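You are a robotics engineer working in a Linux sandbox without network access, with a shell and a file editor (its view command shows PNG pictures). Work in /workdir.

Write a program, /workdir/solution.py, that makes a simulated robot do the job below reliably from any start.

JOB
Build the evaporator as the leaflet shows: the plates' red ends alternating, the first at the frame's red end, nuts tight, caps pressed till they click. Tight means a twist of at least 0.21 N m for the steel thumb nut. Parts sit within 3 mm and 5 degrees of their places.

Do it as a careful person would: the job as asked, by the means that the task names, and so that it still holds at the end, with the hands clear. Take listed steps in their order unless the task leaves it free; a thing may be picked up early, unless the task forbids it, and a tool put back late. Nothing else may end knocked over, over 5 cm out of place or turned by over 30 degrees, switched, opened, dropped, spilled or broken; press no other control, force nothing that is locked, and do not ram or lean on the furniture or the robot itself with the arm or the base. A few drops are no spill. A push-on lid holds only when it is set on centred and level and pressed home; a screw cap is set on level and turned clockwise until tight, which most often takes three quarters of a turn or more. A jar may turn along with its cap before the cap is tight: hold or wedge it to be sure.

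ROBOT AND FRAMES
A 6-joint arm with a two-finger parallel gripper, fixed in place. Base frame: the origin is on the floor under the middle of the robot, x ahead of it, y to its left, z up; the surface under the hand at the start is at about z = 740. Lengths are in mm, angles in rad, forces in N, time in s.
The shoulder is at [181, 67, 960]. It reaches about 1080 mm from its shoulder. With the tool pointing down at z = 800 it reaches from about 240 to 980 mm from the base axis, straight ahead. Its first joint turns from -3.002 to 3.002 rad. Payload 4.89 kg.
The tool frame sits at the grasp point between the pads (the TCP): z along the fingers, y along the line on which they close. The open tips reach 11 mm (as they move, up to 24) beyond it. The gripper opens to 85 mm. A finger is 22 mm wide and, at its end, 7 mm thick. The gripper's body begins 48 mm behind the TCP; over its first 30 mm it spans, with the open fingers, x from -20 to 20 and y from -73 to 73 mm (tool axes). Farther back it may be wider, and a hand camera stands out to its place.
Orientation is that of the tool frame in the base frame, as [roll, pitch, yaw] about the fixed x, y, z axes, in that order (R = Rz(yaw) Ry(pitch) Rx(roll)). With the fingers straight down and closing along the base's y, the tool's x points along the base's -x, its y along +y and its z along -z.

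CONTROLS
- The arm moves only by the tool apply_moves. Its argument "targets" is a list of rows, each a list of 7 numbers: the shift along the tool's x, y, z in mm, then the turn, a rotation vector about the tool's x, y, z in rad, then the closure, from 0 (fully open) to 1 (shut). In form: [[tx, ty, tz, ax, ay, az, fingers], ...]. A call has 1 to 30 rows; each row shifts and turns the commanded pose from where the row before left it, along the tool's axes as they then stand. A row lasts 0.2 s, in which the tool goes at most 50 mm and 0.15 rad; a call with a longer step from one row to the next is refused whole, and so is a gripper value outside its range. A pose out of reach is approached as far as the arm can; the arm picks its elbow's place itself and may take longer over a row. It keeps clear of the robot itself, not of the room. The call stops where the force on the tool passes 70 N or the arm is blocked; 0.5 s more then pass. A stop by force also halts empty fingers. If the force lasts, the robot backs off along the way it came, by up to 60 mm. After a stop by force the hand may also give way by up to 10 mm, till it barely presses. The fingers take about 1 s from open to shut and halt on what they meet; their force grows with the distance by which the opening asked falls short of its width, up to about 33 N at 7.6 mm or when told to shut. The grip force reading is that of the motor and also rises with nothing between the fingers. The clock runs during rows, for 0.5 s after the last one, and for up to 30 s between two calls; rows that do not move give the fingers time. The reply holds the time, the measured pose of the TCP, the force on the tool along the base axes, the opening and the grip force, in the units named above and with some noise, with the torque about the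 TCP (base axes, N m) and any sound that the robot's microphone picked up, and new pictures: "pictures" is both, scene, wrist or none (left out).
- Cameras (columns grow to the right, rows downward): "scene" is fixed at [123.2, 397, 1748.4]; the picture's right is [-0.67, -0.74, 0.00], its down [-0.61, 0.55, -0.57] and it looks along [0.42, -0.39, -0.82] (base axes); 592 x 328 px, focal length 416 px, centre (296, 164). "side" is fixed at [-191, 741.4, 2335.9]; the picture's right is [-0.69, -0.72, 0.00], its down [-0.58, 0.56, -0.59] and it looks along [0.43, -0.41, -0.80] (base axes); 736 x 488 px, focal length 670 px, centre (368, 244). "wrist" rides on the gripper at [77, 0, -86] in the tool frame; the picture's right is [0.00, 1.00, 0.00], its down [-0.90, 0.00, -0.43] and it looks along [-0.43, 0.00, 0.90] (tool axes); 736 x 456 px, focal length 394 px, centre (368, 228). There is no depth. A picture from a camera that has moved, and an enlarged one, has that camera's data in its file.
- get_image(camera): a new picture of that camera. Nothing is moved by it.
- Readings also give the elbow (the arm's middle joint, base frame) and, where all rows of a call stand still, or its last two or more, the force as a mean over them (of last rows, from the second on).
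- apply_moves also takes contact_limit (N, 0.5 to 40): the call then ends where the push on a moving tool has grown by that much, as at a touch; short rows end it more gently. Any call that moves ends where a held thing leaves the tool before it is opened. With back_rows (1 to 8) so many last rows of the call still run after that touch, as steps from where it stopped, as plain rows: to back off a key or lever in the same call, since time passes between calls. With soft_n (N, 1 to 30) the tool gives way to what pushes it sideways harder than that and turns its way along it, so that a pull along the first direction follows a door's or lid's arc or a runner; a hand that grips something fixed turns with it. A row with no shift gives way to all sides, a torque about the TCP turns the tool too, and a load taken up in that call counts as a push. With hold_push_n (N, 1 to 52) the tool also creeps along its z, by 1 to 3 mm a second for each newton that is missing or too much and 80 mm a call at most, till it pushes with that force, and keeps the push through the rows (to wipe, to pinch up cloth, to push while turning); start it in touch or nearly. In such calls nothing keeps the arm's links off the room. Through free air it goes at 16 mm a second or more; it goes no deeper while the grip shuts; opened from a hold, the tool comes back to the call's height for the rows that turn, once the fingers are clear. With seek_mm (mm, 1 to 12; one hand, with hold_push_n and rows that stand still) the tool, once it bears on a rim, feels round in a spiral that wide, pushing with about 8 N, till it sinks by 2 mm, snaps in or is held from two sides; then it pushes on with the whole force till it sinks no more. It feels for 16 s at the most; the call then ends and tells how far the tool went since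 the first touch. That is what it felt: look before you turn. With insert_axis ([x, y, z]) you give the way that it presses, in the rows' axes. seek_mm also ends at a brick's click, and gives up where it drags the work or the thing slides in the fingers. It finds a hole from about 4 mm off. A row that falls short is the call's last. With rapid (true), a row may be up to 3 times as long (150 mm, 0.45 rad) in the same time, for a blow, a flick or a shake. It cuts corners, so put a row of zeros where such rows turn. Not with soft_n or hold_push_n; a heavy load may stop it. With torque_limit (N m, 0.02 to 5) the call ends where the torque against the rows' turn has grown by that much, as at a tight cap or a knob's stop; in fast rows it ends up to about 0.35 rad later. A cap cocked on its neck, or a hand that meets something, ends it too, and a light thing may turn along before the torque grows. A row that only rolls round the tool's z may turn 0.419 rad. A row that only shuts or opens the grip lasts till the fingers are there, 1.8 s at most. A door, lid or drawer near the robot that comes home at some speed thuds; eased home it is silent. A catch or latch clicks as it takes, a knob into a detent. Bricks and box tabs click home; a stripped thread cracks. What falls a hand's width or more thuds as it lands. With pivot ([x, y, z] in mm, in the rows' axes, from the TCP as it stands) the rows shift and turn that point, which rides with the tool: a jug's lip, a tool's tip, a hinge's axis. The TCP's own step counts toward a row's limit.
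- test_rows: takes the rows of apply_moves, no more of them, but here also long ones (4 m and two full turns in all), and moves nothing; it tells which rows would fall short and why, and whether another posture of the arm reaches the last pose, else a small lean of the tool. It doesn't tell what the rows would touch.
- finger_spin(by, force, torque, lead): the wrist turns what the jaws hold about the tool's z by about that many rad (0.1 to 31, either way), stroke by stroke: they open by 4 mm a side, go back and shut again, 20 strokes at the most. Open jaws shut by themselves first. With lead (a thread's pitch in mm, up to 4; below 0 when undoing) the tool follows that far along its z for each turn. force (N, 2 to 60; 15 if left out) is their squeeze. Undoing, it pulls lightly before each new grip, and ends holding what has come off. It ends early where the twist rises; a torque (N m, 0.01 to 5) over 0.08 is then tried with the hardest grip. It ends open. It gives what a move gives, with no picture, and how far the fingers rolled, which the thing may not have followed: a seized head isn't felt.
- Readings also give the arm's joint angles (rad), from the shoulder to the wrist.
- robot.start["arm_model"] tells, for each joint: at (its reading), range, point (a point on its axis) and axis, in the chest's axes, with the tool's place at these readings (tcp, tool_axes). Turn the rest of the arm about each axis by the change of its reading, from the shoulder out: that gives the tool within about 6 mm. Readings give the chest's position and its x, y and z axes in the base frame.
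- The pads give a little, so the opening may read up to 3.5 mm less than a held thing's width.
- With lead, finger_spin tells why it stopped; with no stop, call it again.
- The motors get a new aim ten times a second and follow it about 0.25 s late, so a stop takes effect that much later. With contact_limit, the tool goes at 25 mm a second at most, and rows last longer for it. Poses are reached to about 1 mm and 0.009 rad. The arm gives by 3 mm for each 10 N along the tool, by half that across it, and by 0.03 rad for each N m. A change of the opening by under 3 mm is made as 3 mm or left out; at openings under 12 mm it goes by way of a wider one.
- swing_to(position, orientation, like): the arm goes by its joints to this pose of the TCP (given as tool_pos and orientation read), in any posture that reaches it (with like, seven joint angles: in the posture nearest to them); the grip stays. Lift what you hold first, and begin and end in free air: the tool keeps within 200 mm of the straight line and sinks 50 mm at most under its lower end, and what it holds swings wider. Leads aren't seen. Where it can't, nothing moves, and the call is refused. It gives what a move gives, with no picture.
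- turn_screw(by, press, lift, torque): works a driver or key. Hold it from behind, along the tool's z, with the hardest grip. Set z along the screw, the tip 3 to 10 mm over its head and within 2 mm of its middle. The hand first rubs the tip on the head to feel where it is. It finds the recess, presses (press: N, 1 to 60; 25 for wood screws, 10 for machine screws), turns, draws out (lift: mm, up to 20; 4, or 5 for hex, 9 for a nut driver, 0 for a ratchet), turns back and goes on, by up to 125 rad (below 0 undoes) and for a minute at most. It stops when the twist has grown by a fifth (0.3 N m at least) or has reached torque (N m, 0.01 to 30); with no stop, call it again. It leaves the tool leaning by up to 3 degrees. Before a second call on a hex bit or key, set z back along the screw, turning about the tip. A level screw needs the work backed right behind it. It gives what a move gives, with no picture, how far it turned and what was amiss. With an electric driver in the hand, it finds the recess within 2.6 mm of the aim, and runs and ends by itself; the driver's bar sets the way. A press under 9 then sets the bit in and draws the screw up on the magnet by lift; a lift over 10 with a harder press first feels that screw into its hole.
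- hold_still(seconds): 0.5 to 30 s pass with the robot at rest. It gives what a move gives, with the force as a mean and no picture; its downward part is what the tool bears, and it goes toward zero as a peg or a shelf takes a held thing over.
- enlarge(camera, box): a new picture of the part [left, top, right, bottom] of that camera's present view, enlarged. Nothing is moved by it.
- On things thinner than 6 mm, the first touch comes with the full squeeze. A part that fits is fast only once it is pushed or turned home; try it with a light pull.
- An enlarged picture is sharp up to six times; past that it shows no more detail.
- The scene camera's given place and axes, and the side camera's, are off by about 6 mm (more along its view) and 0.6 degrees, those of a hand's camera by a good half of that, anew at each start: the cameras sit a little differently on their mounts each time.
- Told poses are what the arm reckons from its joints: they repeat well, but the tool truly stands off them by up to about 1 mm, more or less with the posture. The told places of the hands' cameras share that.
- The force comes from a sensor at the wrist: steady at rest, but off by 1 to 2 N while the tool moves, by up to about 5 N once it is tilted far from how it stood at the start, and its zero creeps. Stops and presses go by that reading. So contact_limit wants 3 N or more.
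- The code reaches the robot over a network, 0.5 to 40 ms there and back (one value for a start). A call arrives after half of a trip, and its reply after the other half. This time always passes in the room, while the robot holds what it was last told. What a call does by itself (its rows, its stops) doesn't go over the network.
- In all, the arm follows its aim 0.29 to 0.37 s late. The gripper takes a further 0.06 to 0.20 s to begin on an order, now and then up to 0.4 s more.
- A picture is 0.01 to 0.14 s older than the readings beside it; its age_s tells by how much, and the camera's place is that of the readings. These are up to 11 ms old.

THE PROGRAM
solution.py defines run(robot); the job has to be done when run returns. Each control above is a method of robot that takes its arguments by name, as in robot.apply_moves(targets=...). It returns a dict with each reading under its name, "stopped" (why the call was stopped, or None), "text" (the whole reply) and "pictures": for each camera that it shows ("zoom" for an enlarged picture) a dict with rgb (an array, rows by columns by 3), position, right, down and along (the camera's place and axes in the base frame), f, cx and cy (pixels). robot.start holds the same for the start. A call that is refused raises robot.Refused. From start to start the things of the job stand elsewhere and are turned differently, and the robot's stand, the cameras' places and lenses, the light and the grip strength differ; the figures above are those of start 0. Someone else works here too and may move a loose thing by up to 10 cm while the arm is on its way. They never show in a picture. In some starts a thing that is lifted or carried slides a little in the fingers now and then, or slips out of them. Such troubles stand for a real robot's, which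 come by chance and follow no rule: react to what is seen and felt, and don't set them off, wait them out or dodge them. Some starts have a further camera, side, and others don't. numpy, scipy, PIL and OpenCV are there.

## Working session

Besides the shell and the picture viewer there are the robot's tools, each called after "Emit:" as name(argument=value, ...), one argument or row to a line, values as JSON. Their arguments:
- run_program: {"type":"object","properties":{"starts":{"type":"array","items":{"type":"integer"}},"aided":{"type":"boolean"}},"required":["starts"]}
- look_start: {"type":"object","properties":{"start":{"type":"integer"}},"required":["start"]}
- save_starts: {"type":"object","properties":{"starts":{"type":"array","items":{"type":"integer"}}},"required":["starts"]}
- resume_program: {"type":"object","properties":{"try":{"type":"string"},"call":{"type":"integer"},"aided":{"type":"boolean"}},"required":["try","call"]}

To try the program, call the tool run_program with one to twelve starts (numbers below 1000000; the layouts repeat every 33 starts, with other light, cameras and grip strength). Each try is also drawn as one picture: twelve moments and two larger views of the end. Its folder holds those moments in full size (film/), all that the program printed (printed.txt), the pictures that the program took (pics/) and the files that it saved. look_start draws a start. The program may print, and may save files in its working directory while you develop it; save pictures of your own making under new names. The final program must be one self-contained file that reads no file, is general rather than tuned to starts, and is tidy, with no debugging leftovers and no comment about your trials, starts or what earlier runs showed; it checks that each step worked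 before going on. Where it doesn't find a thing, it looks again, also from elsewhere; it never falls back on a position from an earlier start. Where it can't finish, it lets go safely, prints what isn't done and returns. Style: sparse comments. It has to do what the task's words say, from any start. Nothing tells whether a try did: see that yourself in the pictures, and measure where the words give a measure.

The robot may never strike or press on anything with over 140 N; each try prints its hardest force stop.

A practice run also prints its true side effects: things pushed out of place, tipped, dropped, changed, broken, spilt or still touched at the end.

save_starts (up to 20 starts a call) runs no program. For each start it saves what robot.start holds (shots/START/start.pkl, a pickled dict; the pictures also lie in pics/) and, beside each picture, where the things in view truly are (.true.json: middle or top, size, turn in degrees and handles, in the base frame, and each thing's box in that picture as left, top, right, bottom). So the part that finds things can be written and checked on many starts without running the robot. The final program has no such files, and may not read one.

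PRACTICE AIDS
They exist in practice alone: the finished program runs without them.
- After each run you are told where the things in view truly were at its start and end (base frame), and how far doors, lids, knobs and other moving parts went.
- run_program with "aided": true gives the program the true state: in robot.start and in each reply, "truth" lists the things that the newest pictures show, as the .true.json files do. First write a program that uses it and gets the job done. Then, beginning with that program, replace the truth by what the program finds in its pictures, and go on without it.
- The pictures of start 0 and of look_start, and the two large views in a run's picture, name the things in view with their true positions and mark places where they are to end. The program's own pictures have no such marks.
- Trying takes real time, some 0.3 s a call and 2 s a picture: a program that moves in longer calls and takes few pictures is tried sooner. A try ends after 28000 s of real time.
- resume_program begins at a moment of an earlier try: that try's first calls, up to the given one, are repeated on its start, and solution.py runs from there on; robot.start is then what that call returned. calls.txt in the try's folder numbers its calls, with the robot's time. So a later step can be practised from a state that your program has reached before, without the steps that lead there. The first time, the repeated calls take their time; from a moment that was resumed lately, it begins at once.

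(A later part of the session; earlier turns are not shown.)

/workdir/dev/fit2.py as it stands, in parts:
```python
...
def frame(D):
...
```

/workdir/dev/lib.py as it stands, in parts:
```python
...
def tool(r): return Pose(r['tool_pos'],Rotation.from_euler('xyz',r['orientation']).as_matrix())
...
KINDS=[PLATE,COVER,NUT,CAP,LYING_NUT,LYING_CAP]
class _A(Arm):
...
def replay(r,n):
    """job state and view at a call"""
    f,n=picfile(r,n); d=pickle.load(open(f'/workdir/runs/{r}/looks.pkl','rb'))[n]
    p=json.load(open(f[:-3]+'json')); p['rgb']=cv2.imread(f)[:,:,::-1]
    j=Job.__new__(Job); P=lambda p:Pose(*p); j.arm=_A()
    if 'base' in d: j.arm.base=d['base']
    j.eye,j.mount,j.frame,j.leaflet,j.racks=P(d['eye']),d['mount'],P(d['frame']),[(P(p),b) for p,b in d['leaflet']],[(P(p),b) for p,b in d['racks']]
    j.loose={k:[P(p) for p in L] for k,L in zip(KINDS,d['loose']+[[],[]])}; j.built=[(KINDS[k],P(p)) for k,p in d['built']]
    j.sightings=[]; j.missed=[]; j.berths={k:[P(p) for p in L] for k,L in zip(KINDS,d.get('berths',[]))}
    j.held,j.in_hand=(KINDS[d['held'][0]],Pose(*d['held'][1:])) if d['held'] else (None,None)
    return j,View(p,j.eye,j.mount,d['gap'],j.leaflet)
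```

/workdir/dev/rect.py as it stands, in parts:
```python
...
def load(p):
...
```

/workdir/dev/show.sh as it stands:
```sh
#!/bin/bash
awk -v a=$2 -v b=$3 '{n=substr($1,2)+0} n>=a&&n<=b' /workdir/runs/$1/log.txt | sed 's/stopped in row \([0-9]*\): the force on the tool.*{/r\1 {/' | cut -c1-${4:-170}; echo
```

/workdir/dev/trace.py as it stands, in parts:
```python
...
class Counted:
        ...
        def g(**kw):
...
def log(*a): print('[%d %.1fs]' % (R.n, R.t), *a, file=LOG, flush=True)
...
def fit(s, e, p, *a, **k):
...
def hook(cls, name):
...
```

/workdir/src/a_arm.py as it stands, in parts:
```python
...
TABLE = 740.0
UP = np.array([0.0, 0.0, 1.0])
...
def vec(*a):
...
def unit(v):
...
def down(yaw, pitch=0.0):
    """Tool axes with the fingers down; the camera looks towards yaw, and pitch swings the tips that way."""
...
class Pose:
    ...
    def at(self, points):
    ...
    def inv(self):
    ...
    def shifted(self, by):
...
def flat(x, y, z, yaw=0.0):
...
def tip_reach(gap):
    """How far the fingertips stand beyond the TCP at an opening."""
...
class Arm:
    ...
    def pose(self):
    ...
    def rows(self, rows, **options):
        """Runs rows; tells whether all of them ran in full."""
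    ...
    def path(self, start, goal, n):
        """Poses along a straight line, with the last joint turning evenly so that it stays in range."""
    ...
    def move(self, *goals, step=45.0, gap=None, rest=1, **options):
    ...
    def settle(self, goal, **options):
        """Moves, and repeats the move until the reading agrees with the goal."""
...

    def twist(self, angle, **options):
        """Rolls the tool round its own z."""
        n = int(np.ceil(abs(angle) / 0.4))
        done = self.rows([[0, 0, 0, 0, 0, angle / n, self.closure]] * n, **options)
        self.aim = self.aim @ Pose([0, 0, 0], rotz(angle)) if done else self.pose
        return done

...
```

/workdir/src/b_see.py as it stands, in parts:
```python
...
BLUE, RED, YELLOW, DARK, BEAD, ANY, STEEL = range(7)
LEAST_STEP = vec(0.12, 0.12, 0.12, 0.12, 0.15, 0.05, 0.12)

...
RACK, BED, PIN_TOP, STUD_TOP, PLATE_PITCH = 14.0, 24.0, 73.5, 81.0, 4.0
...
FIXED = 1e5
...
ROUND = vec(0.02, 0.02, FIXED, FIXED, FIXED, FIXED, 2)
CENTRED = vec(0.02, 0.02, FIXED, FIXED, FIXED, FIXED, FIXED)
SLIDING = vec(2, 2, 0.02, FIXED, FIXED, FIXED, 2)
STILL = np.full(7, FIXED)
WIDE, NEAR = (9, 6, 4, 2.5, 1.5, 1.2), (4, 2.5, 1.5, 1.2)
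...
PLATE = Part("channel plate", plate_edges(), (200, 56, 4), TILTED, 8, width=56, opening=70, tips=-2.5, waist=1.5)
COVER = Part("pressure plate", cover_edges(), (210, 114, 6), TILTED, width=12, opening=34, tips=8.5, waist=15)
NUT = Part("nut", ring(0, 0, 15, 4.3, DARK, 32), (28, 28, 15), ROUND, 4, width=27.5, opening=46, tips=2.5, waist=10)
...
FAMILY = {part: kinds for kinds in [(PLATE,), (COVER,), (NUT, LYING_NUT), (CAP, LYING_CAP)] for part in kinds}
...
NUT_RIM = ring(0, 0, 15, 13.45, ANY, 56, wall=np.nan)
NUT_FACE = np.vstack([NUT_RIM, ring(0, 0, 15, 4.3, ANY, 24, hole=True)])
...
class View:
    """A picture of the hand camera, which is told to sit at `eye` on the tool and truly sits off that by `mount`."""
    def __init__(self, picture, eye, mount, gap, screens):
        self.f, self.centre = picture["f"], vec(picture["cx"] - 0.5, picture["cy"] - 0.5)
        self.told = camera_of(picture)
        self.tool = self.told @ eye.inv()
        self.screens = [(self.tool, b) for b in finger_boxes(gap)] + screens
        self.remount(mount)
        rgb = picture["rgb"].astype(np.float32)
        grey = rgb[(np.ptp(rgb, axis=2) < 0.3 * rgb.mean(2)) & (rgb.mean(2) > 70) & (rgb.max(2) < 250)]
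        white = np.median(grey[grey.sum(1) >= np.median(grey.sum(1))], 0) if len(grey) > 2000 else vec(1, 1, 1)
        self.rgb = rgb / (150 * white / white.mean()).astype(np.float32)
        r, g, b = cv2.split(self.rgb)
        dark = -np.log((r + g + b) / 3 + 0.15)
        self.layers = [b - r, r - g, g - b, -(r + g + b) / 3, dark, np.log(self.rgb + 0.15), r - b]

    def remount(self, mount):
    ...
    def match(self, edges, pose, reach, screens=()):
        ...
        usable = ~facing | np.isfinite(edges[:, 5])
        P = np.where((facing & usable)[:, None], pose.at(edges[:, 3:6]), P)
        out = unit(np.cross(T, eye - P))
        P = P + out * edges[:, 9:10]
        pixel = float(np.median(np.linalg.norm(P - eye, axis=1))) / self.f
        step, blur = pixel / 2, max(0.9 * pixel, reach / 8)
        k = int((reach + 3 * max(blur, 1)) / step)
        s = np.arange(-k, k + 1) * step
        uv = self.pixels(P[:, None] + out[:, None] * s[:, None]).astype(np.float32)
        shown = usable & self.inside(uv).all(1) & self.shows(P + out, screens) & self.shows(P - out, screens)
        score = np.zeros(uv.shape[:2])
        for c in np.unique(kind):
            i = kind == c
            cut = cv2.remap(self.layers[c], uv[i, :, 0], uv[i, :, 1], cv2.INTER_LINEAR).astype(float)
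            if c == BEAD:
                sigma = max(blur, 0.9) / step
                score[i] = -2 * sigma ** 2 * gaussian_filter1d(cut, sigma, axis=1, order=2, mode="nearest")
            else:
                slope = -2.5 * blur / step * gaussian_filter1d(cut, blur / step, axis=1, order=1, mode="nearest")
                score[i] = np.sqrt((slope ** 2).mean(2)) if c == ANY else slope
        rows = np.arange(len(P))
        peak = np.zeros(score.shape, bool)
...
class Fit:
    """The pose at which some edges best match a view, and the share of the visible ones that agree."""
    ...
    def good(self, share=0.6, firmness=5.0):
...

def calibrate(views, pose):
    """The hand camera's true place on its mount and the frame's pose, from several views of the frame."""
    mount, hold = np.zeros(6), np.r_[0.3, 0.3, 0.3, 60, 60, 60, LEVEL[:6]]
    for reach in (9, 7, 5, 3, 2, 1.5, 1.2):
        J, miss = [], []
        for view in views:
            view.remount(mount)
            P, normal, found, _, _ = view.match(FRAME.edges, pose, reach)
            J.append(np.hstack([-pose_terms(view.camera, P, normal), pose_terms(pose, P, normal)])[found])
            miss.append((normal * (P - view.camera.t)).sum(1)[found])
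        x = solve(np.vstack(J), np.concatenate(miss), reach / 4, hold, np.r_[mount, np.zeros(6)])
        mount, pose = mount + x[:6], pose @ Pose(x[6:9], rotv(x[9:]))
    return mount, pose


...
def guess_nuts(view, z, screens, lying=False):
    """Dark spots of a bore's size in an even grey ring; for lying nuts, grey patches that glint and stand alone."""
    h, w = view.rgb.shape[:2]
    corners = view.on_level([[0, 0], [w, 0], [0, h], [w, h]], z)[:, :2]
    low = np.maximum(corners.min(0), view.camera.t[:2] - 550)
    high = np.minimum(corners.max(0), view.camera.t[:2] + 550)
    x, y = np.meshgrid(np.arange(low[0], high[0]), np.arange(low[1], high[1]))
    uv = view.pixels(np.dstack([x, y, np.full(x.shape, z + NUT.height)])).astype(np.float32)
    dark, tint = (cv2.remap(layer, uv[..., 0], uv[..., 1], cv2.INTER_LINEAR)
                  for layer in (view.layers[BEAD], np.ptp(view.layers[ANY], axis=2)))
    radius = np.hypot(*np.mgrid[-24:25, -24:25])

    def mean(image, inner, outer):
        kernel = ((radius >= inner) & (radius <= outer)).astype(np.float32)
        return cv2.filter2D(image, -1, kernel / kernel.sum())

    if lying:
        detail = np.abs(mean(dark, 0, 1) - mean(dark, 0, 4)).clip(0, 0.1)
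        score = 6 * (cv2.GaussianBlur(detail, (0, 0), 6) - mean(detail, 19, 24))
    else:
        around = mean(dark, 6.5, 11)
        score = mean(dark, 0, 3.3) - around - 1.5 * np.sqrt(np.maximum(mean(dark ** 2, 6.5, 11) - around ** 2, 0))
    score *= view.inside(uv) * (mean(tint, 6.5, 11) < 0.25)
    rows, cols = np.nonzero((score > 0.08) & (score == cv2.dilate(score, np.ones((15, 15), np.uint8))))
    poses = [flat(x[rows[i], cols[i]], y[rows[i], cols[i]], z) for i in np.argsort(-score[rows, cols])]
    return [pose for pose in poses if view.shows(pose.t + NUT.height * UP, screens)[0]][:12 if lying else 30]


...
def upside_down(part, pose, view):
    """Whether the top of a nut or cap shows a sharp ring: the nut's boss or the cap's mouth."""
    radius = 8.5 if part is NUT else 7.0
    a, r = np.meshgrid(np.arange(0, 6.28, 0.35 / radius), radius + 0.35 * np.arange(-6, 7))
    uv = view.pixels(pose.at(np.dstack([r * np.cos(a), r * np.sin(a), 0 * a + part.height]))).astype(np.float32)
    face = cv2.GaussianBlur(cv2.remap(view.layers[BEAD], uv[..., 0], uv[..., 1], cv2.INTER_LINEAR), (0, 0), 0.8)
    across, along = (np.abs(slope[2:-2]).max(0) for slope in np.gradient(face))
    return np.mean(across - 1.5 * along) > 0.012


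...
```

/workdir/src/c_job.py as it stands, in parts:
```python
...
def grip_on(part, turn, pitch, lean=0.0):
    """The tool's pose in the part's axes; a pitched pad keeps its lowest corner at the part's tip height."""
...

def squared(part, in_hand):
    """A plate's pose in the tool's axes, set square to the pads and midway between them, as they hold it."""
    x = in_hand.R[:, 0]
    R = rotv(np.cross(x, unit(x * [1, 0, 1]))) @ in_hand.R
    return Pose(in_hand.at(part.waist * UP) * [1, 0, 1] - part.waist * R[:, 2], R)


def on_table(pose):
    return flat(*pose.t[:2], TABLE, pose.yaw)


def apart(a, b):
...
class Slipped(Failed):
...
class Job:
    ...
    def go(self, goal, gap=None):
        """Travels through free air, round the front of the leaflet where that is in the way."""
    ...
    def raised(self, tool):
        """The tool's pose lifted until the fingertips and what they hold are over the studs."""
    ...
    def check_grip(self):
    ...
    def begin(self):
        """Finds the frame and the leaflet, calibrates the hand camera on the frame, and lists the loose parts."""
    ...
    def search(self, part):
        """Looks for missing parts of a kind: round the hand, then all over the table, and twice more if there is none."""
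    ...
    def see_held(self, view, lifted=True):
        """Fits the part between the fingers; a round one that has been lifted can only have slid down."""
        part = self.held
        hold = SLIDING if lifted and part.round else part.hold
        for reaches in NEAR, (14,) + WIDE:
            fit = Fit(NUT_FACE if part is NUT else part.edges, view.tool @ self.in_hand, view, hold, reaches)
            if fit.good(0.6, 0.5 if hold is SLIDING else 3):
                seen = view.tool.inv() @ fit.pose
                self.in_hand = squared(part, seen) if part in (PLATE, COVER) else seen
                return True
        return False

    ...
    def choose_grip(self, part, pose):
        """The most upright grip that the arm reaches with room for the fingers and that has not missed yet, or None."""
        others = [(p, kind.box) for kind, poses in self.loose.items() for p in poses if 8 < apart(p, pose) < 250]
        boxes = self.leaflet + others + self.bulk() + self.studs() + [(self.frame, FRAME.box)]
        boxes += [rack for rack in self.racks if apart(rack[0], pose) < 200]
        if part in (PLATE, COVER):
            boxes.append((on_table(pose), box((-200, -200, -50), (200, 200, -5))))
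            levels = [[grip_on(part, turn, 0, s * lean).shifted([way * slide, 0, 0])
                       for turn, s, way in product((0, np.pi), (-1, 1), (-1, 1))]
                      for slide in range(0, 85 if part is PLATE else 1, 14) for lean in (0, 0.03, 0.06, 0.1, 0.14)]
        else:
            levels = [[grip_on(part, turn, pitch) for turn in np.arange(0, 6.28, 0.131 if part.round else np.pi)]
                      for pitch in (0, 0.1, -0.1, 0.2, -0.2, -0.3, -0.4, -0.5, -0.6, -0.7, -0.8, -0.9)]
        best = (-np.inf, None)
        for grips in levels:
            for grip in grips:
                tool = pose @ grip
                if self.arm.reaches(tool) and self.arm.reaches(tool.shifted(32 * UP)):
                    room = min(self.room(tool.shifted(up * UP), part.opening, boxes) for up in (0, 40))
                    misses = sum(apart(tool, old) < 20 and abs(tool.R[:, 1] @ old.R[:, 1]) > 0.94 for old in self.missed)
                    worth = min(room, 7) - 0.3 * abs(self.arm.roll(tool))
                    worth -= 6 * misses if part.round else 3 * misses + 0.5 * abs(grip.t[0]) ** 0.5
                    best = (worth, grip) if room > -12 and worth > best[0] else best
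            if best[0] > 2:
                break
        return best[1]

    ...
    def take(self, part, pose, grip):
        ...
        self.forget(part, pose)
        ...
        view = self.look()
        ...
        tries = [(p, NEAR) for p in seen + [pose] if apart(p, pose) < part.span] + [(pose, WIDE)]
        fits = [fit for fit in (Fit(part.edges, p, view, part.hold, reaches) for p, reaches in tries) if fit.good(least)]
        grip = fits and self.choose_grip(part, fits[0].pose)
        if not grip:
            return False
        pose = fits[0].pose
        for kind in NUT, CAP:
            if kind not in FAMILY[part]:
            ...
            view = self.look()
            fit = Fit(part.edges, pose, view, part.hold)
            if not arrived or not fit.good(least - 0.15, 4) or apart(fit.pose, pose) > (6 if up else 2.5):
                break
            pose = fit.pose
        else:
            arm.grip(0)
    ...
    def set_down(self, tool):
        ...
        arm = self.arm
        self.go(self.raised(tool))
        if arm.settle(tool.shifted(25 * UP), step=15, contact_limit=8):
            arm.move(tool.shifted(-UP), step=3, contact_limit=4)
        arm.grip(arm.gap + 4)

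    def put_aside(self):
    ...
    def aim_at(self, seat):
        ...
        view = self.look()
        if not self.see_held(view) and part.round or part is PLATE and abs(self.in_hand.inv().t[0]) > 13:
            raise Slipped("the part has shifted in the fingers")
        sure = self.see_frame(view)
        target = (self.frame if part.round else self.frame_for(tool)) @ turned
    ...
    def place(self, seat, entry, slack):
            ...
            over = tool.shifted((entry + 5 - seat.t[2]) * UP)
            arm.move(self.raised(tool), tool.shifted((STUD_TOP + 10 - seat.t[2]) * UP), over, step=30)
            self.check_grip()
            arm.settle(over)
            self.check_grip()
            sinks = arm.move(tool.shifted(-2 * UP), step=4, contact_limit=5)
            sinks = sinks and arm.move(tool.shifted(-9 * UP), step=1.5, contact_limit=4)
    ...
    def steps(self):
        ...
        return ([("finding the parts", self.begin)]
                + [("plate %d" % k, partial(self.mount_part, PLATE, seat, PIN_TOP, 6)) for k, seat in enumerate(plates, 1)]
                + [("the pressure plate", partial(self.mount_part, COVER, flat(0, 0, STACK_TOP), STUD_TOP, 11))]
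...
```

View /workdir/m1.png

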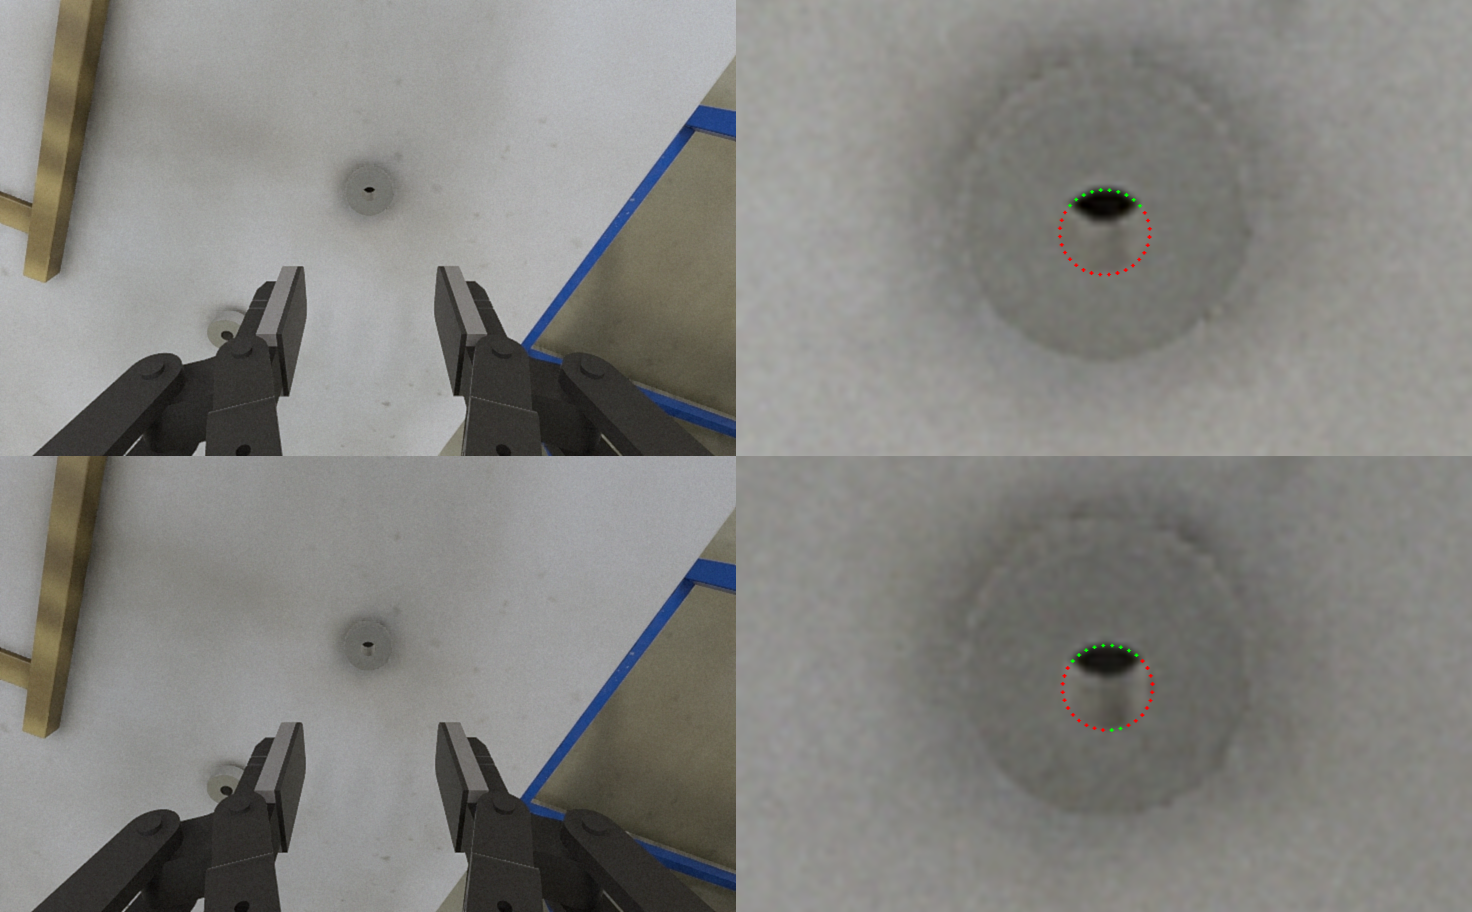

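```bash
cd /workdir && cat > dev/t_begin.py <<'E'
import sys; sys.path.insert(0,'/workdir/dev')
from lib import *
import faulthandler, resource; faulthandler.dump_traceback_later(100, exit=True)
resource.setrlimit(resource.RLIMIT_AS,(6<<30,6<<30))
r=sys.argv[1]; F=sorted(glob.glob(f'/workdir/runs/{r}/pics/*_wrist.png'))
def pic(f):
    p=json.load(open(f[:-3]+'json')); p['rgb']=cv2.imread(f)[:,:,::-1]; return p
d=pickle.load(open(f'/workdir/runs/{r}/state_0.pkl','rb'))
j=Job.__new__(Job); j.arm=sys.modules['lib']._A(); j.arm.base=d['base']; j.arm.aim=Pose([400,-300,1000],down(0))
j.eye,j.mount=Pose(*d['eye']),np.zeros(6); j.frame,j.sightings,j.berths,j.leaflet,j.racks=None,[],{},[],[]
j.loose={p:[] for p in FAMILY}; j.built,j.missed,j.surveys=[],[],0; j.held=j.in_hand=j.lost_at=None
it=iter(F[1:]); j.go=lambda *a:None; j.look=lambda: View(pic(next(it)),j.eye,j.mount,85,j.leaflet)
class Rb: start=dict(pictures=dict(scene=json.load(open(f'/workdir/runs/{r}/pics/000_scene.json'))))
j.robot=Rb; t=time.time(); j.begin(); print('%.1fs'%(time.time()-t),[len(j.loose[k]) for k in KINDS], resource.getrusage(0).ru_maxrss>>10,'MB')
E
python dev/t_begin.py 028_start51 2>&1 | tail -22
```

```text
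5.9s [8, 1, 4, 4, 0, 0] 435 MB
```

```bash
cat /sys/fs/cgroup/memory.max /sys/fs/cgroup/memory.events /sys/fs/cgroup/memory.peak 2>&1; free -m; nproc; dmesg 2>/dev/null | tail -5; cd /workdir; ls -la --time-style=full-iso runs/028_start51 runs/028_start50 | head -30; ls -la --time-style=full-iso runs/028_start*/state_0.pkl | cut -c30-; du -sh runs; df -h /workdir /tmp | cat
```

```text
cat: /sys/fs/cgroup/memory.max: No such file or directory
cat: /sys/fs/cgroup/memory.events: No such file or directory
cat: /sys/fs/cgroup/memory.peak: No such file or directory
               total        used        free      shared  buff/cache   available
Mem:            3984         365        3389          13         461        3619
Swap:              0           0           0
2
runs/028_start50:
total 1804
drwxr-xr-x  4 agent agent    4096 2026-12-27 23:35:11.141180725 +0000 .
drwxr-xr-x 96 agent agent    4096 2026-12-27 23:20:20.681143167 +0000 ..
-rw-r--r--  1 agent agent   19443 1970-01-01 00:00:00.000000000 +0000 calls.txt
drwxr-xr-x  2 agent agent    4096 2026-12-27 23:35:11.053180721 +0000 film
-rw-r--r--  1 agent agent 1260516 1970-01-01 00:00:00.000000000 +0000 film.png
-rw-r--r--  1 agent agent   29162 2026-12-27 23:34:51.769179908 +0000 log.txt
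-rw-r--r--  1 agent agent  322279 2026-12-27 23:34:51.782707442 +0000 looks.pkl
drwxr-xr-x  2 agent agent   20480 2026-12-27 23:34:34.609179184 +0000 pics
-rw-r--r--  1 agent agent     471 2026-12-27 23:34:51.769179908 +0000 printed.txt
-rw-r--r--  1 agent agent   74218 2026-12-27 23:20:19.213980193 +0000 solution.py
-rw-r--r--  1 agent agent     545 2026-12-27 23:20:20.153143145 +0000 state_0.pkl
-rw-r--r--  1 agent agent   12284 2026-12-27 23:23:54.261152175 +0000 state_113.pkl
-rw-r--r--  1 agent agent   12758 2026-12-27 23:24:20.444767804 +0000 state_147.pkl
-rw-r--r--  1 agent agent   13380 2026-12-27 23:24:47.081154403 +0000 state_174.pkl
-rw-r--r--  1 agent agent   13854 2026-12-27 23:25:10.812050430 +0000 state_196.pkl
-rw-r--r--  1 agent agent   11186 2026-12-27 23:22:45.028595637 +0000 state_31.pkl
-rw-r--r--  1 agent agent   11661 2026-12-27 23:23:24.901753077 +0000 state_80.pkl

runs/028_start51:
total 1352
drwxr-xr-x  4 agent agent    4096 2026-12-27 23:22:38.417148976 +0000 .
drwxr-xr-x 96 agent agent    4096 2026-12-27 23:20:20.681143167 +0000 ..
-rw-r--r--  1 agent agent     636 1970-01-01 00:00:00.000000000 +0000 calls.txt
drwxr-xr-x  2 agent agent    4096 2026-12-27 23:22:38.121148964 +0000 film
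-rw-r--r--  1 agent agent 1274932 1970-01-01 00:00:00.000000000 +0000 film.png
-rw-r--r--  1 agent agent      32 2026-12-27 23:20:08.605053705 +0000 log.txt
drwxr-xr-x  2 agent agent    4096 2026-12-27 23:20:30.623483933 +0000 pics
-rw-r--r--  1 agent agent       0 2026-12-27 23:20:08.233592219 +0000 printed.txt
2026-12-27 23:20:00.509072794 +0000 runs/028_start40/state_0.pkl
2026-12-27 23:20:21.217143190 +0000 runs/028_start41/state_0.pkl
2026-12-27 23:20:22.346713003 +0000 runs/028_start42/state_0.pkl
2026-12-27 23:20:00.095391508 +0000 runs/028_start43/state_0.pkl
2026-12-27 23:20:00.468343295 +0000 runs/028_start44/state_0.pkl
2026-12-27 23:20:09.665890663 +0000 runs/028_start45/state_0.pkl
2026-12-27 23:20:21.801678243 +0000 runs/028_start46/state_0.pkl
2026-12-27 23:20:00.193739818 +0000 runs/028_start47/state_0.pkl
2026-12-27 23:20:10.869353814 +0000 runs/028_start48/state_0.pkl
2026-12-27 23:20:08.289142644 +0000 runs/028_start49/state_0.pkl
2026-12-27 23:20:20.153143145 +0000 runs/028_start50/state_0.pkl
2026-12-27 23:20:08.605053705 +0000 runs/028_start51/state_0.pkl
9.5G	runs
Filesystem      Size  Used Avail Use% Mounted on
/dev/vda        252G   12G   71G  14% /
/dev/vda        252G   12G   71G  14% /
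```

```bash
cd /workdir && dev/show.sh 028_start50 31 112 165; dev/show.sh 028_start50 205 220; grep -n "70 N\|blocked\|passe" runs/028_start50/log.txt | cut -c1-200; grep "SLIPPED" runs/028_start50/log.txt
```

```text
[31 36.7s] BEGIN mount [-0.9  3.2 11.3] [0.09, -0.52, 0.2] frame [ 549.2 -547.8  740. ] y-138.2 tilt0.0 leaflet 1 [8, 1, 4, 4, 0, 0]
[31 36.7s]    nut [(864, -430, 911), (774, -73, 717), (747, -152, 703), (799, -182, 761)]
[31 36.7s]    cap [(89, -786, 786), (203, -774, 787), (136, -706, 710), (317, -914, 949)]
[31 36.7s] STEP plate 1
[31 36.7s]  take channel plate [ 585.7 -193.   754. ] y-137.1 tilt0.0
[46 59.4s]    held True share 0.93 n 87 firm 9 z 752.8 moved [-0.07, -0.04, -0.02] [-0.1  0.   0.3] gap 56.0
[47 61.6s]  take -> True share 0.93 n 87 firm 9 z 752.8 gap 56.0 lean 0.01 roll -1.35
[49 63.8s]    held True share 0.95 n 90 firm 11 z 851.8 moved [-0.1, 0.02, -0.03] [ 0.7 -0.  -0. ] gap 56.0
[49 63.8s]    frame False share 1.00 n 7 firm 0 z 740.0 off [-0.35, 0.39, 0.0] moved [0.0, 0.0] -0.0
[49 63.8s]    for [0.33, 0.04]
[55 73.3s]    ! {'contact_limit': 5} [548.4, -548.4, 825.3] F [-1.1, 0.8, -1.4] gap 56.0 r5 {}
[58 76.1s]    held True share 0.95 n 91 firm 10 z 852.6 moved [0.02, -0.0, 0.02] [ 0.  -0.2 -0. ] gap 56.0
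[58 76.1s]    frame True share 0.95 n 19 firm 8 z 739.9 off [0.46, -0.11, -0.12] moved [0.0, 0.0] -0.0
[58 76.1s]    for [0.33, 0.04]
[61 81.2s]    ! {'contact_limit': 5} [548.7, -548.7, 825.7] F [-0.3, 0.8, -1.4] gap 56.0 r5 {}
[64 83.9s]    held True share 0.94 n 90 firm 10 z 852.3 moved [-0.03, -0.0, -0.01] [-0.  -0.2 -0. ] gap 56.0
[64 83.9s]    frame True share 0.90 n 18 firm 7 z 739.9 off [0.22, 0.17, -0.07] moved [0.0, 0.0] -0.0
[64 83.9s]    for [0.33, 0.04]
[70 92.5s]    ! {'contact_limit': 5} [549.3, -549.2, 825.4] F [-1.2, 0.6, -1.6] gap 56.0 r5 {}
[73 95.2s]    held True share 0.94 n 90 firm 10 z 852.5 moved [0.02, -0.0, 0.02] [-0.1 -0.2 -0. ] gap 56.0
[73 95.2s]    frame True share 0.95 n 19 firm 8 z 740.0 off [0.57, 0.22, -0.03] moved [0.0, 0.0] -0.0
[73 95.2s]    for [0.33, 0.04]
[77 103.8s]    ! {'contact_limit': 4} [548.9, -548.0, 780.4] F [-0.9, 0.2, -0.3] gap 56.0 r3 {}
[77 103.8s]  placed: over by [ 0.8  0.6 -0.5] F [-0.9  0.2 -0.3]
[80 107.3s]    frame True share 0.84 n 147 firm 35 z 740.1 off [-0.25, -0.35, 0.08] moved [0.42, 0.09] -0.02
[80 107.3s]  seated True share 0.99 n 148 firm 36 z 763.1 [-0.7 -0.3 -0.9] r[-0.1  0.4  0. ]
[80 107.3s] STEP plate 2
[80 107.3s]  take channel plate [ 222.9 -598.6  754. ] y-132.0 tilt0.0
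[91 124.3s]    held True share 0.96 n 91 firm 11 z 752.6 moved [-0.26, -0.15, 0.08] [ 0.2  0.  -0. ] gap 56.0
[92 126.5s]  take -> True share 0.96 n 91 firm 11 z 752.6 gap 56.0 lean 0.01 roll 0.78
[94 132.0s]    held True share 0.94 n 89 firm 11 z 851.9 moved [0.21, -0.01, -0.07] [-0.5 -0.3  0. ] gap 56.0
[94 132.0s]    frame False share 0.00 n 0 firm 0 z 740.0 off [0.0, 0.0, 0.0] moved [0.0, 0.0] 0.0
[94 132.0s]    for [0.0, 0.0]
[97 138.2s]    ! {'contact_limit': 5} [549.5, -548.1, 822.3] F [-1.1, 0.5, -1.4] gap 56.0 r6 {}
[100 140.9s]    held True share 0.96 n 102 firm 14 z 852.7 moved [-0.1, 0.01, 0.41] [ 0.3  2.8 -0. ] gap 56.0
[100 140.9s]    frame True share 0.95 n 19 firm 8 z 740.0 off [0.6, 0.38, 0.02] moved [0.0, 0.0] 0.0
[100 140.9s]    for [0.0, 0.0]
[103 145.8s]    ! {'contact_limit': 5} [548.8, -548.3, 824.9] F [-0.1, 1.1, -0.8] gap 56.0 r5 {}
[106 148.4s]    held True share 0.93 n 99 firm 12 z 852.9 moved [0.07, -0.0, -0.0] [-0.1  0.  -0. ] gap 56.0
[106 148.4s]    frame True share 0.95 n 19 firm 8 z 740.0 off [0.47, 0.41, 0.02] moved [0.0, 0.0] 0.0
[106 148.4s]    for [0.0, 0.0]
[110 156.7s]    ! {'contact_limit': 5} [548.4, -547.9, 787.7] F [0.4, 0.8, 0.0] gap 56.0 r15 {}
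[110 156.7s]  placed: over by [0.1 0.7 2.8] F [0.4 0.8 0. ]

[205 303.2s]    held True share 0.93 n 89 firm 10 z 753.1 moved [-0.12, 0.41, -0.18] [0.3 0.  0.1] gap 56.0
[206 305.3s]  take -> True share 0.93 n 89 firm 10 z 753.1 gap 56.0 lean 0.01 roll 0.95
[208 310.6s]    held True share 0.93 n 104 firm 14 z 848.5 moved [0.12, -0.07, -3.44] [-0.6 -0.6  0. ] gap 56.0
[208 310.6s]    frame False share 0.76 n 25 firm 0 z 740.5 off [0.16, -0.17, 0.52] moved [0.0, 0.0] -0.0
[208 310.6s]    for [0.0, 0.0]
[209 313.3s]    ! {} [548.9, -548.1, 853.0] F [-0.7, 0.8, -0.3] gap 0.0 stopped in row 8: the held thing left the tool; the commande {}
[209 313.3s] SLIPPED channel plate gap 0.0 [ 548.9 -548.1  853. ]
[212 317.4s] PUT ASIDE at [ 548.9 -548.   873.8]
[213 317.4s]    frame True share 0.87 n 77 firm 7 z 740.5 off [-0.16, 0.1, 0.52] moved [0.0, 0.0] -0.0
[215 321.0s]    frame True share 0.64 n 156 firm 54 z 740.1 off [0.93, -1.1, 0.09] moved [0.0, 0.0] -0.0
[217 324.6s]    frame True share 0.94 n 207 firm 80 z 740.3 off [-0.17, -0.02, 0.27] moved [0.14, -0.1] 0.01
[219 330.3s]    frame True share 0.95 n 219 firm 88 z 740.6 off [0.33, 0.79, 0.63] moved [-0.77, -0.37] -0.05
[219 330.3s]  seated False share 0.45 n 84 firm 16 z 795.6 [ 3.5  0.4 11.6] r[-2.1 -5.4  0.9]

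130:[293 441.9s]    ! {} [550.0, -548.7, 835.8] F [-1.1, 1.2, -1.3] gap 31.6 stopped in row 4: the force on the tool passed its limit at  {}
[209 313.3s] SLIPPED channel plate gap 0.0 [ 548.9 -548.1  853. ]
[293 441.9s] SLIPPED channel plate gap 31.6 [ 550.  -548.7  835.8]
[530 805.9s] SLIPPED channel plate gap 0.0 [ 548.9 -548.1  841.6]
```

```bash
cd /workdir && cat > dev/slips.py <<'E'
import re,glob,sys,collections
C=collections.Counter(); S=collections.Counter(); SL=collections.defaultdict(list)
for r in sorted(sum((glob.glob('/workdir/runs/%s*'%a) for a in sys.argv[1:]),[])):
    part=None; ev=[]; n=collections.Counter(); lifted=False
    for l in open(r+'/log.txt'):
        m=re.search(r' take (channel|pressure|nut|cap|lying)',l)
        if m: part=m[1]; lifted=False
        if 'take -> True' in l: n[part]+=1; lifted=True; first=True
        m=re.search(r'held (True|False).*moved \[(\S+), (\S+), (\S+)\] \[(.*?)\]',l)
        if m and lifted:
            d=[float(x) for x in m.groups()[1:4]]
            if m[1]=='False': ev.append(part[:3]+':unseen')
            elif max(map(abs,d))>1.2: ev.append('%s:%s'%(part[:3],d)); SL[part].append(d[2])
        if 'SLIPPED' in l: ev.append(part[:3].upper()+' g'+re.search(r'gap (\S+)',l)[1]); S[part]+=1; lifted=False
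    if ev: print(r[-11:],*ev,sep=' | '); C+=n
print(C,S,dict(SL))
E
python dev/slips.py 019 020 021 023 026 027 028
```

```text
021_start27 | cha:[0.25, 0.01, 1.29] | cha:[0.11, -0.07, -4.2] | PRE g0.0
/021_start5 | pre:[-0.03, -1.04, 3.37] | cap:unseen | cap:unseen | cap:unseen
/021_start6 | CHA g15.5
/021_start8 | cap:unseen | cap:unseen | cap:unseen | cap:unseen | cap:unseen | cap:unseen | cap:unseen | cap:unseen
023_start17 | cha:[0.05, -0.07, -3.97] | cap:unseen
023_start18 | pre:[-0.0, -0.73, 2.54] | nut:[-0.08, 0.18, 2.58]
023_start21 | CHA g8.0 | CHA g33.9 | CHA g20.0
023_start22 | CHA g25.5 | CHA g43.2 | cha:[-0.0, -0.02, -3.69] | NUT g0.0
023_start27 | CHA g10.7 | CHA g37.7
026_start28 | pre:[-0.11, -0.26, 1.86]
026_start29 | NUT g0.0 | cap:unseen
026_start30 | CHA g45.2 | pre:[0.13, -0.55, -1.51] | pre:[0.02, -0.45, 2.71] | PRE g0.0
026_start31 | pre:[0.12, -0.25, 1.62] | CAP g0.0
026_start33 | pre:[0.16, -0.03, -5.44] | cap:[0.05, 0.03, 2.22] | cap:[0.01, 0.01, 2.41]
026_start34 | CHA g17.1
027_start29 | CHA g20.3 | CHA g23.6 | CHA g15.2
027_start39 | CHA g41.4
027_start58 | pre:[0.02, -0.46, 3.28]
028_start45 | NUT g0.0 | NUT g0.0 | NUT g0.0 | cap:[0.01, 0.0, 1.68]
028_start47 | CHA g36.8 | pre:[0.14, -0.33, 2.1]
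028_start48 | cha:[0.33, 0.01, -1.91] | cha:[0.07, -0.0, -2.63] | cha:[-0.1, -0.0, -3.04] | PRE g0.0 | pre:[0.36, -0.26, 1.29] | nut:[0.02, 0.04, -2.39] | CAP g0.0
028_start50 | cha:[0.12, -0.07, -3.44] | CHA g0.0 | CHA g31.6 | cha:[-0.02, -0.13, -4.45] | CHA g0.0
Counter({'channel': 189, 'nut': 67, 'cap': 67, 'pressure': 20}) Counter({'channel': 18, 'nut': 5, 'pressure': 3, 'cap': 2}) {'channel': [1.29, -4.2, -3.97, -3.69, -1.91, -2.63, -3.04, -3.44, -4.45], 'pressure': [3.37, 2.54, 1.86, -1.51, 2.71, 1.62, -5.44, 3.28, 2.1, 1.29], 'nut': [2.58, -2.39], 'cap': [2.22, 2.41, 1.68]}
```

```bash
cd /workdir && cp -r src /tmp/src_v5 && python - <<'E'
p='src/b_see.py'; s=open(p).read()
def rep(a,b):
    global s
    assert s.count(a)==1,(s.count(a),a); s=s.replace(a,b)
rep('''        r, g, b = cv2.split(self.rgb)
        dark = -np.log((r + g + b) / 3 + 0.15)
        self.layers = [b - r, r - g, g - b, -(r + g + b) / 3, dark, np.log(self.rgb + 0.15), r - b]
''','''
    def sample(self, kind, uv):
        """At a grid of pixels, the shade in which a kind of edge stands out."""
        rgb = cv2.remap(self.rgb, uv.astype(np.float32), None, cv2.INTER_LINEAR, borderMode=cv2.BORDER_REPLICATE)
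        if kind == ANY:
            return np.log(rgb + 0.15)
        return -np.log(rgb.mean(2) + 0.15) if kind == BEAD else rgb @ np.float32(SHADES[kind])
''')
rep('''LEAST_STEP =''','''SHADES = {BLUE: (-1, 0, 1), RED: (1, -1, 0), YELLOW: (0, 1, -1), DARK: (-1 / 3,) * 3, STEEL: (1, 0, -1)}
LEAST_STEP =''')
rep("out[:, None] * s[:, None]).astype(np.float32)","out[:, None] * s[:, None])")
rep("cut = cv2.remap(self.layers[c], uv[i, :, 0], uv[i, :, 1], cv2.INTER_LINEAR).astype(float)","cut = self.sample(c, uv[i]).astype(float)")
rep('''np.full(x.shape, z + NUT.height)])).astype(np.float32)
    dark, tint = (cv2.remap(layer, uv[..., 0], uv[..., 1], cv2.INTER_LINEAR)
                  for layer in (view.layers[BEAD], np.ptp(view.layers[ANY], axis=2)))
''','''np.full(x.shape, z + NUT.height)]))
    dark, tint = view.sample(BEAD, uv), np.ptp(view.sample(ANY, uv), axis=2)
''')
rep('''0 * a + part.height]))).astype(np.float32)
    face = cv2.GaussianBlur(cv2.remap(view.layers[BEAD], uv[..., 0], uv[..., 1], cv2.INTER_LINEAR), (0, 0), 0.8)
''','''0 * a + part.height])))
    face = cv2.GaussianBlur(view.sample(BEAD, uv), (0, 0), 0.8)
''')
rep('''SLIDING = vec(''','''PINCHED = vec(0.02, 0.02, 0.05, FIXED, 2, 1, FIXED)
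SLIDING = vec(''')
open(p,'w').write(s)
E
python dev/t_begin.py 028_start51; python dev/t_begin.py 028_start40
cat > dev/t1.py <<'E'
import sys; sys.path.insert(0,'/workdir/dev')
from lib import *
for n in (382,388,394):
    j,v=replay('028_start40',n); p=flat(804.6,-169.3,740)
    for e in NUT.edges,NUT_FACE,NUT_RIM:
        f=Fit(e,p,v,ROUND,NEAR); print(n,'%.2f'%f.share,f.count,'%.0f'%f.firmness,f.pose.t,end=' | ')
    print()
for r in glob.glob('runs/02[678]_*'):
  if os.path.exists(r+'/looks.pkl'):
    K=pickle.load(open(r+'/looks.pkl','rb'))
    z=[(n,Pose(*d['held'][1:]).inv().at([0,0,tip_reach(56)])[2].round(1)) for n,d in K.items() if d['held'] and d['held'][0]==0]
    print(r[-11:],np.median([a for n,a in z]),[(n,a) for n,a in z if a>-1.2][:8])
E
python dev/t1.py
```

```text
5.5s [8, 1, 4, 4, 0, 0] 255 MB
5.4s [8, 1, 4, 4, 0, 0] 255 MB
382 0.31 10 2 [ 804.53 -169.62  740.  ] | 382 0.73 40 16 [ 804.5  -169.51  740.  ] | 382 0.84 26 11 [ 804.47 -169.45  740.  ] | 
388 0.34 11 2 [ 804.61 -169.36  740.  ] | 388 0.75 41 16 [ 804.56 -169.39  740.  ] | 388 0.84 26 11 [ 804.68 -169.28  740.  ] | 
394 0.31 10 2 [ 804.6  -169.43  740.  ] | 394 0.64 35 12 [ 804.73 -169.07  740.  ] | 394 0.65 20 7 [ 804.79 -169.15  740.  ] | 
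027_start58 -2.1 []
026_start31 -2.0 []
026_start36 -2.4 []
028_start43 -2.8 []
028_start45 -2.6500000000000004 []
027_start30 -2.3 []
028_start42 -2.0 []
026_start28 -2.2 []
026_start34 -2.5 []
028_start50 -2.2 []
027_start29 -2.1 []
028_start49 -1.95 []
027_start38 -2.4 []
027_start39 -2.1 [(214, -0.7), (217, -0.6)]
026_start35 -2.3499999999999996 []
026_start30 -2.2 []
026_start29 -2.0 []
028_start41 -2.05 []
028_start40 -2.2 []
027_start25 -2.2 []
026_start37 -2.55 []
028_start48 -2.2 [(40, -1.1)]
026_start25 -2.45 []
028_start47 -2.9 []
028_start46 -2.6 []
026_start33 -2.1500000000000004 []
028_start44 -2.1 []
```

```bash
cd /workdir && python - <<'E'
p='src/c_job.py'; s=open(p).read()
def rep(a,b):
    global s
    assert s.count(a)==1,(s.count(a),a); s=s.replace(a,b)
old=s[s.index("def squared("):s.index("def on_table")]
rep(old,'''def squared(part, in_hand):
    """A plate's pose in the tool's axes, set square to the pads and midway between them; a thin one may lean."""
    x = unit(in_hand.R[:, 0] * [1, 0, 1])
    z = unit(np.cross(x, in_hand.R[:, 1] * ([1, 1, 1] if part is PLATE else [0, 1, 0])))
    return Pose(in_hand.at(part.waist * UP) * [1, 0, 1] - part.waist * z, np.column_stack([x, np.cross(z, x), z]))


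''')
rep('''        hold = SLIDING if lifted and part.round else part.hold
''','''        hold = SLIDING if lifted and part.round else PINCHED if lifted and part is COVER else part.hold
''')
rep('''            levels = [[grip_on(part, turn, 0, s * lean).shifted([way * slide, 0, 0])
''','''            racked = abs(pose.t[2] - TABLE - RACK) < 3 and any(apart(pose, berth) < 20 for berth in self.berths[PLATE])
            levels = [[grip_on(part, turn, 0, s * lean).shifted([way * slide, 0, -4.5 * (racked and part is PLATE)])
''')
rep('''        fits = [fit for fit in (Fit(part.edges, p, view, part.hold, reaches) for p, reaches in tries) if fit.good(least)]
        grip = fits and self.choose_grip(part, fits[0].pose)
        if not grip:
            return False
        pose = fits[0].pose
''','''        pose = next(filter(None, (refit(part, p, view, least, reaches) for p, reaches in tries)), None)
        grip = pose and self.choose_grip(part, pose)
        if not grip:
            self.missed += [arm.aim] * part.round
            return False
''')
rep('''            fit = Fit(part.edges, pose, view, part.hold)
            if not arrived or not fit.good(least - 0.15, 4) or apart(fit.pose, pose) > (6 if up else 2.5):
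                break
            pose = fit.pose
''','''            seen = refit(part, pose, view, least - 0.15)
            if not (arrived and seen) or apart(seen, pose) > (6 if up else 2.5):
                break
            pose = seen
''')
rep('''        if not self.see_held(view) and part.round or part is PLATE and abs(self.in_hand.inv().t[0]) > 13:
            raise Slipped("the part has shifted in the fingers")
''','''        seen = self.see_held(view)
        x, _, z = self.in_hand.inv().at([0, 0, tip_reach(part.width)])
        if part.round and not seen or part is PLATE and (abs(x) > 13 or z > 1):
            raise Slipped("the part has shifted in the fingers")
''')
rep('''            arm.move(self.raised(tool), tool.shifted((STUD_TOP + 10 - seat.t[2]) * UP), over, step=30)
            self.check_grip()
            arm.settle(over)
            self.check_grip()
''','''            self.go(self.raised(tool))
            if arm.move(over, step=5, contact_limit=8):
                arm.settle(over)
            self.check_grip()
''')
rep("partial(self.mount_part, PLATE, seat, PIN_TOP, 6)","partial(self.mount_part, PLATE, seat, PIN_TOP, 11)")
open(p,'w').write(s)
p='src/b_see.py'; s=open(p).read()
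rep('''def calibrate(''','''def refit(part, pose, view, share, reaches=NEAR):
    """A part's pose near where it is thought to be, or None; a nut whose bore glints is known by its rim."""
    fits = (Fit(edges, pose, view, part.hold, reaches) for edges in [part.edges] + [NUT_FACE] * (part is NUT))
    return next((fit.pose for fit in fits if fit.good(share, 4)), None)


def calibrate(''')
open(p,'w').write(s)
p='src/a_arm.py'; s=open(p).read()
rep('''    def twist(''','''    def feel(self):
        """The mean force on the tool at rest."""
        self.rows([[0] * 6 + [self.closure]] * 3)
        return self.force

    def twist(''')
open(p,'w').write(s)
E
cat > dev/x6.py <<'E'

LAST_STEP = 10
RNG = np.random.default_rng(5); X = {}
@hook(Job, 'aim_at')
def _(s, f, *a):
    X['j'] = s; first = s.aims == 0; tool, sure = f()
    a = RNG.uniform(0, 6.28); X['d'] = vec(np.cos(a), np.sin(a), 0) * 1.7 * (first and s.held is PLATE)
    return tool.shifted(s.frame.R @ X['d']), sure
@hook(Arm, 'move')
def _(s, f, *g, **o):
    if o.get('contact_limit') != 5 or X['j'].held is not PLATE: return f()
    R_ = X['j'].frame.R; T = lambda: np.array(s.read['wrist_torque'])
    f0 = s.feel(); t0 = T(); r = f(); h = s.pose.t[2] - g[0].t[2] - 2
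    if not r and h > 11:
        f1 = s.feel(); t1 = T(); s.move(s.aim.shifted(-1.2 * UP)); f2 = s.feel(); t2 = T()
        log('XX d', X['d'][:2], 'h %.0f' % h, 'F', (f1 - f0) @ R_, 'T', ((t1 - t0) @ R_).round(2).tolist(), 'F2', (f2 - f0) @ R_, 'T2', ((t2 - t0) @ R_).round(2).tolist(), 'at', ((s.pose.t - g[0].t) @ R_)[:2], [k for k in s.read if 'mean' in k])
    else: log('XX d', X['d'][:2], 'in h %.1f' % h)
    return r
E
python mk.py dev/x6.py
```

```text
1553 lines
```

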